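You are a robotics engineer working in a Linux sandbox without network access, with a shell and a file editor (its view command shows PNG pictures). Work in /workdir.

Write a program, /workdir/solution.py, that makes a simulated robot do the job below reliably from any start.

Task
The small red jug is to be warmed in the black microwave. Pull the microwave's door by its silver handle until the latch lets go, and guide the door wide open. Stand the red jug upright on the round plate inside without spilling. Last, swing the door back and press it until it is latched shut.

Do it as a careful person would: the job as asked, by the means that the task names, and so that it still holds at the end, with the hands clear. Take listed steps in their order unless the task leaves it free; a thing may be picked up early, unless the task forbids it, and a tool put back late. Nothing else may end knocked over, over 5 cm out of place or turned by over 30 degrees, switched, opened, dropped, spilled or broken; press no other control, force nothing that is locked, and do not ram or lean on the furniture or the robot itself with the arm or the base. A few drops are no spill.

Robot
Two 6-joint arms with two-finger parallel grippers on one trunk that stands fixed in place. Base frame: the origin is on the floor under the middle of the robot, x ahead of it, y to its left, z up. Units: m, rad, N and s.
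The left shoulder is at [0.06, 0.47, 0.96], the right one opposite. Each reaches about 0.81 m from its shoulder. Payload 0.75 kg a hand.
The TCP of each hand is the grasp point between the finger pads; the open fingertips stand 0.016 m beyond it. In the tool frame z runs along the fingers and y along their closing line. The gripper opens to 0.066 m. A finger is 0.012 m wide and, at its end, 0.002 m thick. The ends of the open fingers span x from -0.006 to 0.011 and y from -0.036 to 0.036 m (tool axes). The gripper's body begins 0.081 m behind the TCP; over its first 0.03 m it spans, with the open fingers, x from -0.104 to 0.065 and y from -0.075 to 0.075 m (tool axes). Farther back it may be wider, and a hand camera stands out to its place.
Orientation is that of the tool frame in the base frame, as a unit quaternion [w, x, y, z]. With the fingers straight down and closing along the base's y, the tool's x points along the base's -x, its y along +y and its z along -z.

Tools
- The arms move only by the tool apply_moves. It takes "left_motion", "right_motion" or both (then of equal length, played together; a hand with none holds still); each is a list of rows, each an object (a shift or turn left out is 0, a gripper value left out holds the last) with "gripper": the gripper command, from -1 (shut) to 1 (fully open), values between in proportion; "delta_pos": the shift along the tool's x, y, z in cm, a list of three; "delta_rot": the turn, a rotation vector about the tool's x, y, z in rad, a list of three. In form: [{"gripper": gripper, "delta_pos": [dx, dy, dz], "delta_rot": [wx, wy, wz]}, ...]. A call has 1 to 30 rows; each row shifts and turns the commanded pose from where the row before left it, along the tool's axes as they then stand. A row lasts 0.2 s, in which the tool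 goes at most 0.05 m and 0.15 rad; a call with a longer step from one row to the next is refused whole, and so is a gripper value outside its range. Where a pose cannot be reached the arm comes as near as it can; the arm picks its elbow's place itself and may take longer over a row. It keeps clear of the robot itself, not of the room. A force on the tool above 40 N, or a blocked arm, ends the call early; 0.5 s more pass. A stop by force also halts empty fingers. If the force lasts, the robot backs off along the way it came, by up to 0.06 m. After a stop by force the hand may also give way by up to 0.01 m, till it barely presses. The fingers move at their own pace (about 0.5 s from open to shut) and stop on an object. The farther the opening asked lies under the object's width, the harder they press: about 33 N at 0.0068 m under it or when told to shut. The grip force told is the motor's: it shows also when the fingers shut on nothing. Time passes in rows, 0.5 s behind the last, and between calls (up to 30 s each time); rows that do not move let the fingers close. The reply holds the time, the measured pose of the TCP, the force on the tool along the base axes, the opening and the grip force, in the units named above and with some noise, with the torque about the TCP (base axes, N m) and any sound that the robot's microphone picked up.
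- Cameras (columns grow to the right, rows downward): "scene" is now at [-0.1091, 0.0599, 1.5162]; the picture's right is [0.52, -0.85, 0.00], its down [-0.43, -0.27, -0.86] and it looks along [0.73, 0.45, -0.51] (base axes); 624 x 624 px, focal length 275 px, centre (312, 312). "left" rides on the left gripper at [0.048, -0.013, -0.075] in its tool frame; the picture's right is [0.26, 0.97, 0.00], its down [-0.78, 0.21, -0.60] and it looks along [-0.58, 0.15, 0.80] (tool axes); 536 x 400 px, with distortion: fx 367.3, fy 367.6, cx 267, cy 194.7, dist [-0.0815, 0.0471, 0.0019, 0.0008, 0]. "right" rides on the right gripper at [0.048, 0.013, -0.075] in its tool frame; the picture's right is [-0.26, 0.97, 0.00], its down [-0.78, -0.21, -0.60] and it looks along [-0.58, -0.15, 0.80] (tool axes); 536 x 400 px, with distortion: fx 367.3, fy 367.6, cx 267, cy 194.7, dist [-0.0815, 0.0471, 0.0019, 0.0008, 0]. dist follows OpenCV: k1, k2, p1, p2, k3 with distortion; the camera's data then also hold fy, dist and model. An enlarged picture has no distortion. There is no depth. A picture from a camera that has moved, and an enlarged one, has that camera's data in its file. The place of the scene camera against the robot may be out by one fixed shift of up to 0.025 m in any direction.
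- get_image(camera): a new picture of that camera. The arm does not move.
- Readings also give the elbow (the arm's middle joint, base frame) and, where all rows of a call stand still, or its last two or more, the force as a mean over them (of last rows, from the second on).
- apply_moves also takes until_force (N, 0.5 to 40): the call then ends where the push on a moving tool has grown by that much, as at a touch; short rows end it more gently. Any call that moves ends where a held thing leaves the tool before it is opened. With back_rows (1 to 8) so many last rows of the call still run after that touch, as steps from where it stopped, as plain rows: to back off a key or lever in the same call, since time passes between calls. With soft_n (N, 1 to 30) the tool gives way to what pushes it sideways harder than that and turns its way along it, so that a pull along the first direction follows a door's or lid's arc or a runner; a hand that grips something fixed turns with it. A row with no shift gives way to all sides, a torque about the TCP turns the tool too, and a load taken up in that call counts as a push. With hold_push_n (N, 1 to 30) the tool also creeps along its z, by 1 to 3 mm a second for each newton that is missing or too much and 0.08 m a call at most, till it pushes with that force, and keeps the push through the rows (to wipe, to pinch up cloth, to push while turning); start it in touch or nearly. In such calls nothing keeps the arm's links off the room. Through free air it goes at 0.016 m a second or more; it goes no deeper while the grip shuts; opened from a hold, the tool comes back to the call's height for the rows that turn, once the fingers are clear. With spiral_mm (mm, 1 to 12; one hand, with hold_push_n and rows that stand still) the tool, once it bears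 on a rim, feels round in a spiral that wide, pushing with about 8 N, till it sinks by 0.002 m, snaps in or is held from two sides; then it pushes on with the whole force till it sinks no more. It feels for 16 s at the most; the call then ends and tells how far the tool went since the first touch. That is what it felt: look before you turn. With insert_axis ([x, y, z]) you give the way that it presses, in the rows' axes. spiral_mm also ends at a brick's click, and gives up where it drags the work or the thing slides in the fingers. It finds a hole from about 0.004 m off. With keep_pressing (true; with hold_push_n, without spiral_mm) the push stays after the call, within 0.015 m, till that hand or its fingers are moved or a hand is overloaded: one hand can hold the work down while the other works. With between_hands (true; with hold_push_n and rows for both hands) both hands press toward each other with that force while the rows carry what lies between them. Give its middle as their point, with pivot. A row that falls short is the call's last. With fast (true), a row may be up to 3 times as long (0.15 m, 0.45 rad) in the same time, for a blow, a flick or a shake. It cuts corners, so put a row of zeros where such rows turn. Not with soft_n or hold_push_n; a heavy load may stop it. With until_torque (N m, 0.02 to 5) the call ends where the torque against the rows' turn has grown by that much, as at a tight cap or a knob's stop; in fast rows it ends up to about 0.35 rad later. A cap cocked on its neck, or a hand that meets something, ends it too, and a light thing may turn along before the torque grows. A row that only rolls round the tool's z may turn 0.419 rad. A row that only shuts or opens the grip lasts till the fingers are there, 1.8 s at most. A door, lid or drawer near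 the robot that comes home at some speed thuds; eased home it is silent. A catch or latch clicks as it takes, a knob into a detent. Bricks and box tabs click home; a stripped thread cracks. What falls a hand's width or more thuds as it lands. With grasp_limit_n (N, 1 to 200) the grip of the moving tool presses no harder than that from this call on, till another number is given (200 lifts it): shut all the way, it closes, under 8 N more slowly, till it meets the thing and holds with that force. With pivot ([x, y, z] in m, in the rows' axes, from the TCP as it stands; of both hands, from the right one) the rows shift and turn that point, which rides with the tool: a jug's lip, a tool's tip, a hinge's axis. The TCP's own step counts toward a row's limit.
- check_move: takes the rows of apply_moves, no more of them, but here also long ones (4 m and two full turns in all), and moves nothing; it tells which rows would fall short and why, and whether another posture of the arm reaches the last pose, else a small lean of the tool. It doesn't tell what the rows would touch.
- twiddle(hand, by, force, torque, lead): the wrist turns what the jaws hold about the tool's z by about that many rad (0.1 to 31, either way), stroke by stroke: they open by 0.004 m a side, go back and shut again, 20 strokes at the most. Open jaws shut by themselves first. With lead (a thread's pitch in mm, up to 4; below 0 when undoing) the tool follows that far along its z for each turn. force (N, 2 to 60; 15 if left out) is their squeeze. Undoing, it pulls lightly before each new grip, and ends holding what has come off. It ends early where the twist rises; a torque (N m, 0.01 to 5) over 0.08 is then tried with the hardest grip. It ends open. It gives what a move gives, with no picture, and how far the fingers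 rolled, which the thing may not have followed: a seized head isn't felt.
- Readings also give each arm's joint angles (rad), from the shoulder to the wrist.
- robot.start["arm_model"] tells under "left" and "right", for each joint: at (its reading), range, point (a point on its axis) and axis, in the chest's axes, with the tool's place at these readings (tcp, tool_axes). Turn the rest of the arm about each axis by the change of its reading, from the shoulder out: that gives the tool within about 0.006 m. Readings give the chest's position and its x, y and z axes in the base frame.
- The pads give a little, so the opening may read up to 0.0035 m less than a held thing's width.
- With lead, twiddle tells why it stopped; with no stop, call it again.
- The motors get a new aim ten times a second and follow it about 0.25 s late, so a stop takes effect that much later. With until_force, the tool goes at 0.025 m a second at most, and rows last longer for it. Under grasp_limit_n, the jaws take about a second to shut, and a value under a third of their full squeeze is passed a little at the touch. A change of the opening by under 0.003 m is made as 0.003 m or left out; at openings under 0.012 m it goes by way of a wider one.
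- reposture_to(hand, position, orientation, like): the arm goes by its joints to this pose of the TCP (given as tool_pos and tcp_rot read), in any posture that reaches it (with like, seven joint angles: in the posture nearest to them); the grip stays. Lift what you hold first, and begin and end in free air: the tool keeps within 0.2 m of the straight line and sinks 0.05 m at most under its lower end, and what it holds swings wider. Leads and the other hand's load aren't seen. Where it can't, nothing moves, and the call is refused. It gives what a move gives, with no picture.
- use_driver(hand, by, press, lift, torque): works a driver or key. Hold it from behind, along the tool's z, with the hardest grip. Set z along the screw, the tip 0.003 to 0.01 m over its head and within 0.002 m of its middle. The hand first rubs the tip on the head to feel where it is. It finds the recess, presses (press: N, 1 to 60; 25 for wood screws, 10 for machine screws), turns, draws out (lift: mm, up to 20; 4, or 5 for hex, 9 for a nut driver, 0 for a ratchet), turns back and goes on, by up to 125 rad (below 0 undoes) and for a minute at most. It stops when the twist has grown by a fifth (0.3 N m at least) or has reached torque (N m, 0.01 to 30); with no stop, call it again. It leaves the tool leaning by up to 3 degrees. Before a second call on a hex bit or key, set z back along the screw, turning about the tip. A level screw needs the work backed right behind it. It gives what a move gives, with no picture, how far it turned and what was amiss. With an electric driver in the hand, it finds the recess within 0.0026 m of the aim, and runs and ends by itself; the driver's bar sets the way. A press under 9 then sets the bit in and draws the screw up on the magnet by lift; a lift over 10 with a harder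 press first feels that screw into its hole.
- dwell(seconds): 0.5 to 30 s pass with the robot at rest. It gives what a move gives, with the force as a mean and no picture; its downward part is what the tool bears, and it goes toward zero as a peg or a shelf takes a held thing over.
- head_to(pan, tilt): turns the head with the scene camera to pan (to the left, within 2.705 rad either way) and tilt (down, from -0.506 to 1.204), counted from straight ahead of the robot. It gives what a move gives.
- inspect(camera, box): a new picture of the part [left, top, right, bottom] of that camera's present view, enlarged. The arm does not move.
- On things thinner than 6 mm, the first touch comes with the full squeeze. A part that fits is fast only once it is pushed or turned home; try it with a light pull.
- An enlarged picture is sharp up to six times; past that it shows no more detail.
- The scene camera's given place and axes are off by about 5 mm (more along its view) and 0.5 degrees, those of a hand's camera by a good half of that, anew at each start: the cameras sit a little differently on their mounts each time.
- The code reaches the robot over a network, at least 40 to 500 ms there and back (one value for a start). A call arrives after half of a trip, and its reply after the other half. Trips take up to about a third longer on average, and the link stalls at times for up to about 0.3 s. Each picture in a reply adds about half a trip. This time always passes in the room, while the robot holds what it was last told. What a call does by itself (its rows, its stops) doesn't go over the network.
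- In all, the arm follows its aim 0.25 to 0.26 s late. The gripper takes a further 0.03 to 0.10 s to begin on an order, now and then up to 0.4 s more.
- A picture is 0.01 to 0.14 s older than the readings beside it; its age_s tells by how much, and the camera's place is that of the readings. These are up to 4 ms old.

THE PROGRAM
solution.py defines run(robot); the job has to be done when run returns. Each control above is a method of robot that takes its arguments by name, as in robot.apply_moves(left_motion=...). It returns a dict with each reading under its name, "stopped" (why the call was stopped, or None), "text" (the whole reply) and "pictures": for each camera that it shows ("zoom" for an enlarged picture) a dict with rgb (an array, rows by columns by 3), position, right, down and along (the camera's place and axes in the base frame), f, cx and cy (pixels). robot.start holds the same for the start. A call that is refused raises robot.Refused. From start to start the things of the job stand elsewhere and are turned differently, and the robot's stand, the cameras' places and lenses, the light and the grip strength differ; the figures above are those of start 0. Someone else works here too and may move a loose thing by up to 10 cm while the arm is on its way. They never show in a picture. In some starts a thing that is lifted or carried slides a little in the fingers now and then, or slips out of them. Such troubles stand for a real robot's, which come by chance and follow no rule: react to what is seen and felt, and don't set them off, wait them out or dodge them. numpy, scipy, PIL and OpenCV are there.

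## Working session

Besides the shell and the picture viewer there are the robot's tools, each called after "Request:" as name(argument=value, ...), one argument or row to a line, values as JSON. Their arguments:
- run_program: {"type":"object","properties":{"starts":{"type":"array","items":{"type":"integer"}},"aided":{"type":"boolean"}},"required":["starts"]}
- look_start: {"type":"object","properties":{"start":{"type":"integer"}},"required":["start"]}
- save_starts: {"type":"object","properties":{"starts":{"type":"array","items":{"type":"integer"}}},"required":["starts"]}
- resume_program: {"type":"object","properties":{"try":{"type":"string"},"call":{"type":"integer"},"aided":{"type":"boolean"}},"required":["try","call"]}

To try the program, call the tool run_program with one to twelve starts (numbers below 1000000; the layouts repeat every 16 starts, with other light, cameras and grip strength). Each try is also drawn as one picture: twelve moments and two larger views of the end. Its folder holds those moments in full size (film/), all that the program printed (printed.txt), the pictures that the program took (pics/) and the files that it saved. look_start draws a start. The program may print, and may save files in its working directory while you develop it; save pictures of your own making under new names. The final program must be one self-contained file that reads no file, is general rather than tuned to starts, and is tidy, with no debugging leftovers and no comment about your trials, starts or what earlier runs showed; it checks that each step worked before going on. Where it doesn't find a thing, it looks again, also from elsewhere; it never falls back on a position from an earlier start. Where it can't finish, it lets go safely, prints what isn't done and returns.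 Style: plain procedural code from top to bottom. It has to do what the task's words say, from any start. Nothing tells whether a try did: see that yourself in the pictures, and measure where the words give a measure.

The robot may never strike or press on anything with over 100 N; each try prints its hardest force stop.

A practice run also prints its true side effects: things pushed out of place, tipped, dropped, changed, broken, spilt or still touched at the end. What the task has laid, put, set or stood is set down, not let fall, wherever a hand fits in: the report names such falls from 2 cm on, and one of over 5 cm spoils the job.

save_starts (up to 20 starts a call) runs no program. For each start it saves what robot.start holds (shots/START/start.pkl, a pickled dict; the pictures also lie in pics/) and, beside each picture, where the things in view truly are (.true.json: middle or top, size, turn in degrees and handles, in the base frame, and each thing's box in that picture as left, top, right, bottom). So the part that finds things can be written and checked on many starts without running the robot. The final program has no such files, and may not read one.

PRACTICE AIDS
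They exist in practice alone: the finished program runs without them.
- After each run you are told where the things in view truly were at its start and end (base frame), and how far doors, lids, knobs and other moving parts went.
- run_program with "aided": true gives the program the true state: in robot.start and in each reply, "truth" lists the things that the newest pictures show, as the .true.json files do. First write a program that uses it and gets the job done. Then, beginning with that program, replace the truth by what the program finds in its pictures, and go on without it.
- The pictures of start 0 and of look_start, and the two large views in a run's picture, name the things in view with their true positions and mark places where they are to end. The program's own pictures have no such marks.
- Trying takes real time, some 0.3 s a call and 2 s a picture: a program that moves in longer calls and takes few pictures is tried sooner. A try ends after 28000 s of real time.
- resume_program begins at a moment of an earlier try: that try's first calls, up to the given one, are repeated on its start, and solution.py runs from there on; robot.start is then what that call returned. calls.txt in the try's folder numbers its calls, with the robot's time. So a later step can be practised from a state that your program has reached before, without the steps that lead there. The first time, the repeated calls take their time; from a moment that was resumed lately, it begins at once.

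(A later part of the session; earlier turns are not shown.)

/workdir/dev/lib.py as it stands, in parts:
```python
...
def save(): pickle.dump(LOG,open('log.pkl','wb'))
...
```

```bash
cd /workdir; python3 - <<'E'
from PIL import Image, ImageDraw
pick={'043_start1008':['pics/183_left.png','pics/187_left.png','film/11_386s.png'],
      '043_start1017':['pics/300_left.png','pics/303_left.png','film/11_498s.png'],
      '055_start1033':None}
import glob
pick['055_start1033']=[p.split('/',2)[2] for p in sorted(glob.glob('runs/055_start1033/film/*.png'))[-3:]]
W,H=536,400
im=Image.new('RGB',(W*3,H*3),'white')
for r,(d,f) in enumerate(pick.items()):
    for c,p in enumerate(f):
        t=Image.open(f'runs/{d}/{p}').convert('RGB'); t.thumbnail((W,H)); im.paste(t,(c*W,r*H))
        ImageDraw.Draw(im).text((c*W+3,r*H+3),d[-4:]+' '+p,fill='yellow')
im.save('m1.png')
E
for d in runs/055_*; do cmp -s $d/solution.py solution.py && s=same || s=DIFFERENT; echo "$d $s: $(cat $d/printed.txt | tr '\n' ' ')"; done
python3 -m py_compile solution.py && echo compiles; grep -nE "open\(|truth|pickle|np\.load|imread|imwrite|\.save\(" solution.py
```

```text
runs/055_start1032 same: Not done: the whole job (the open door would stand between the arm and the plate). 
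runs/055_start1033 same: Not done: standing the jug on the plate and latching the door (the jug wasn't seen by both cameras). 
runs/055_start1034 same: 
runs/055_start1035 same: 
runs/055_start1036 same: 
runs/055_start1037 same: 
runs/055_start1038 same: 
runs/055_start1039 same: 
runs/055_start1040 same: 
runs/055_start1041 same: 
runs/055_start1042 same: 
runs/055_start1043 same: 
compiles
```

View /workdir/m1.png

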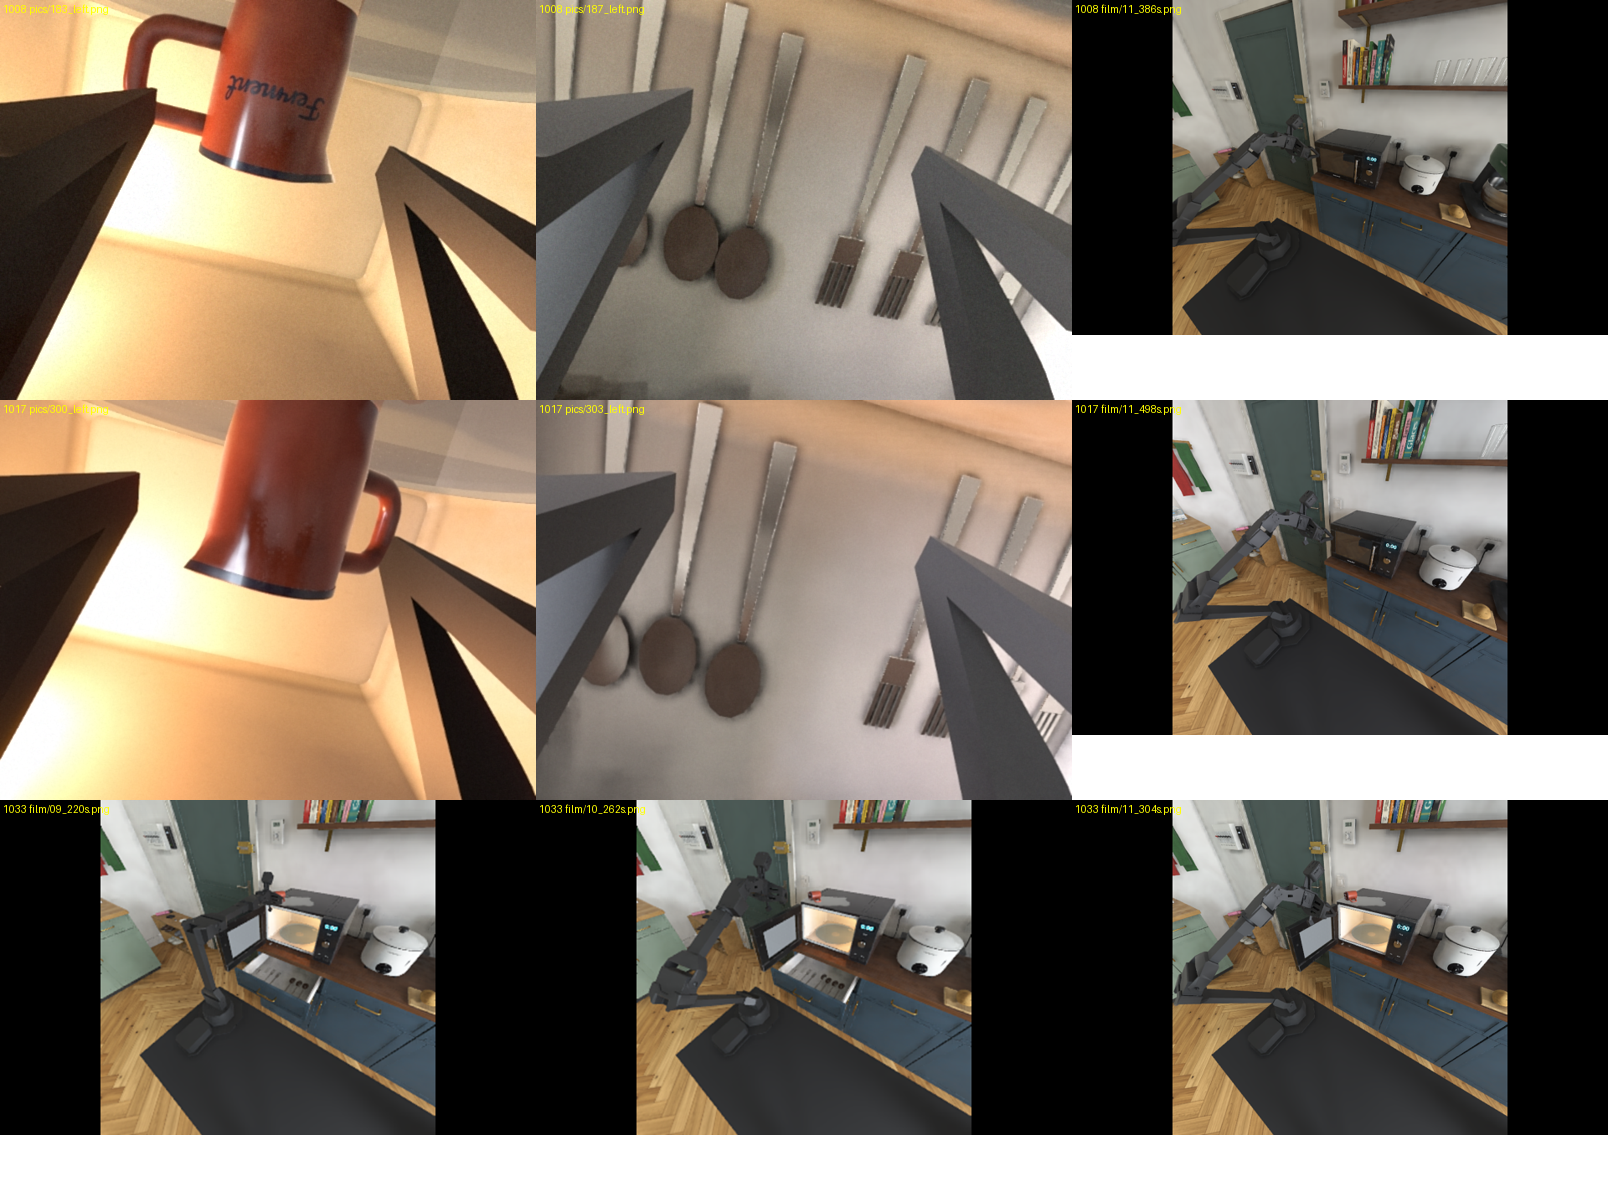

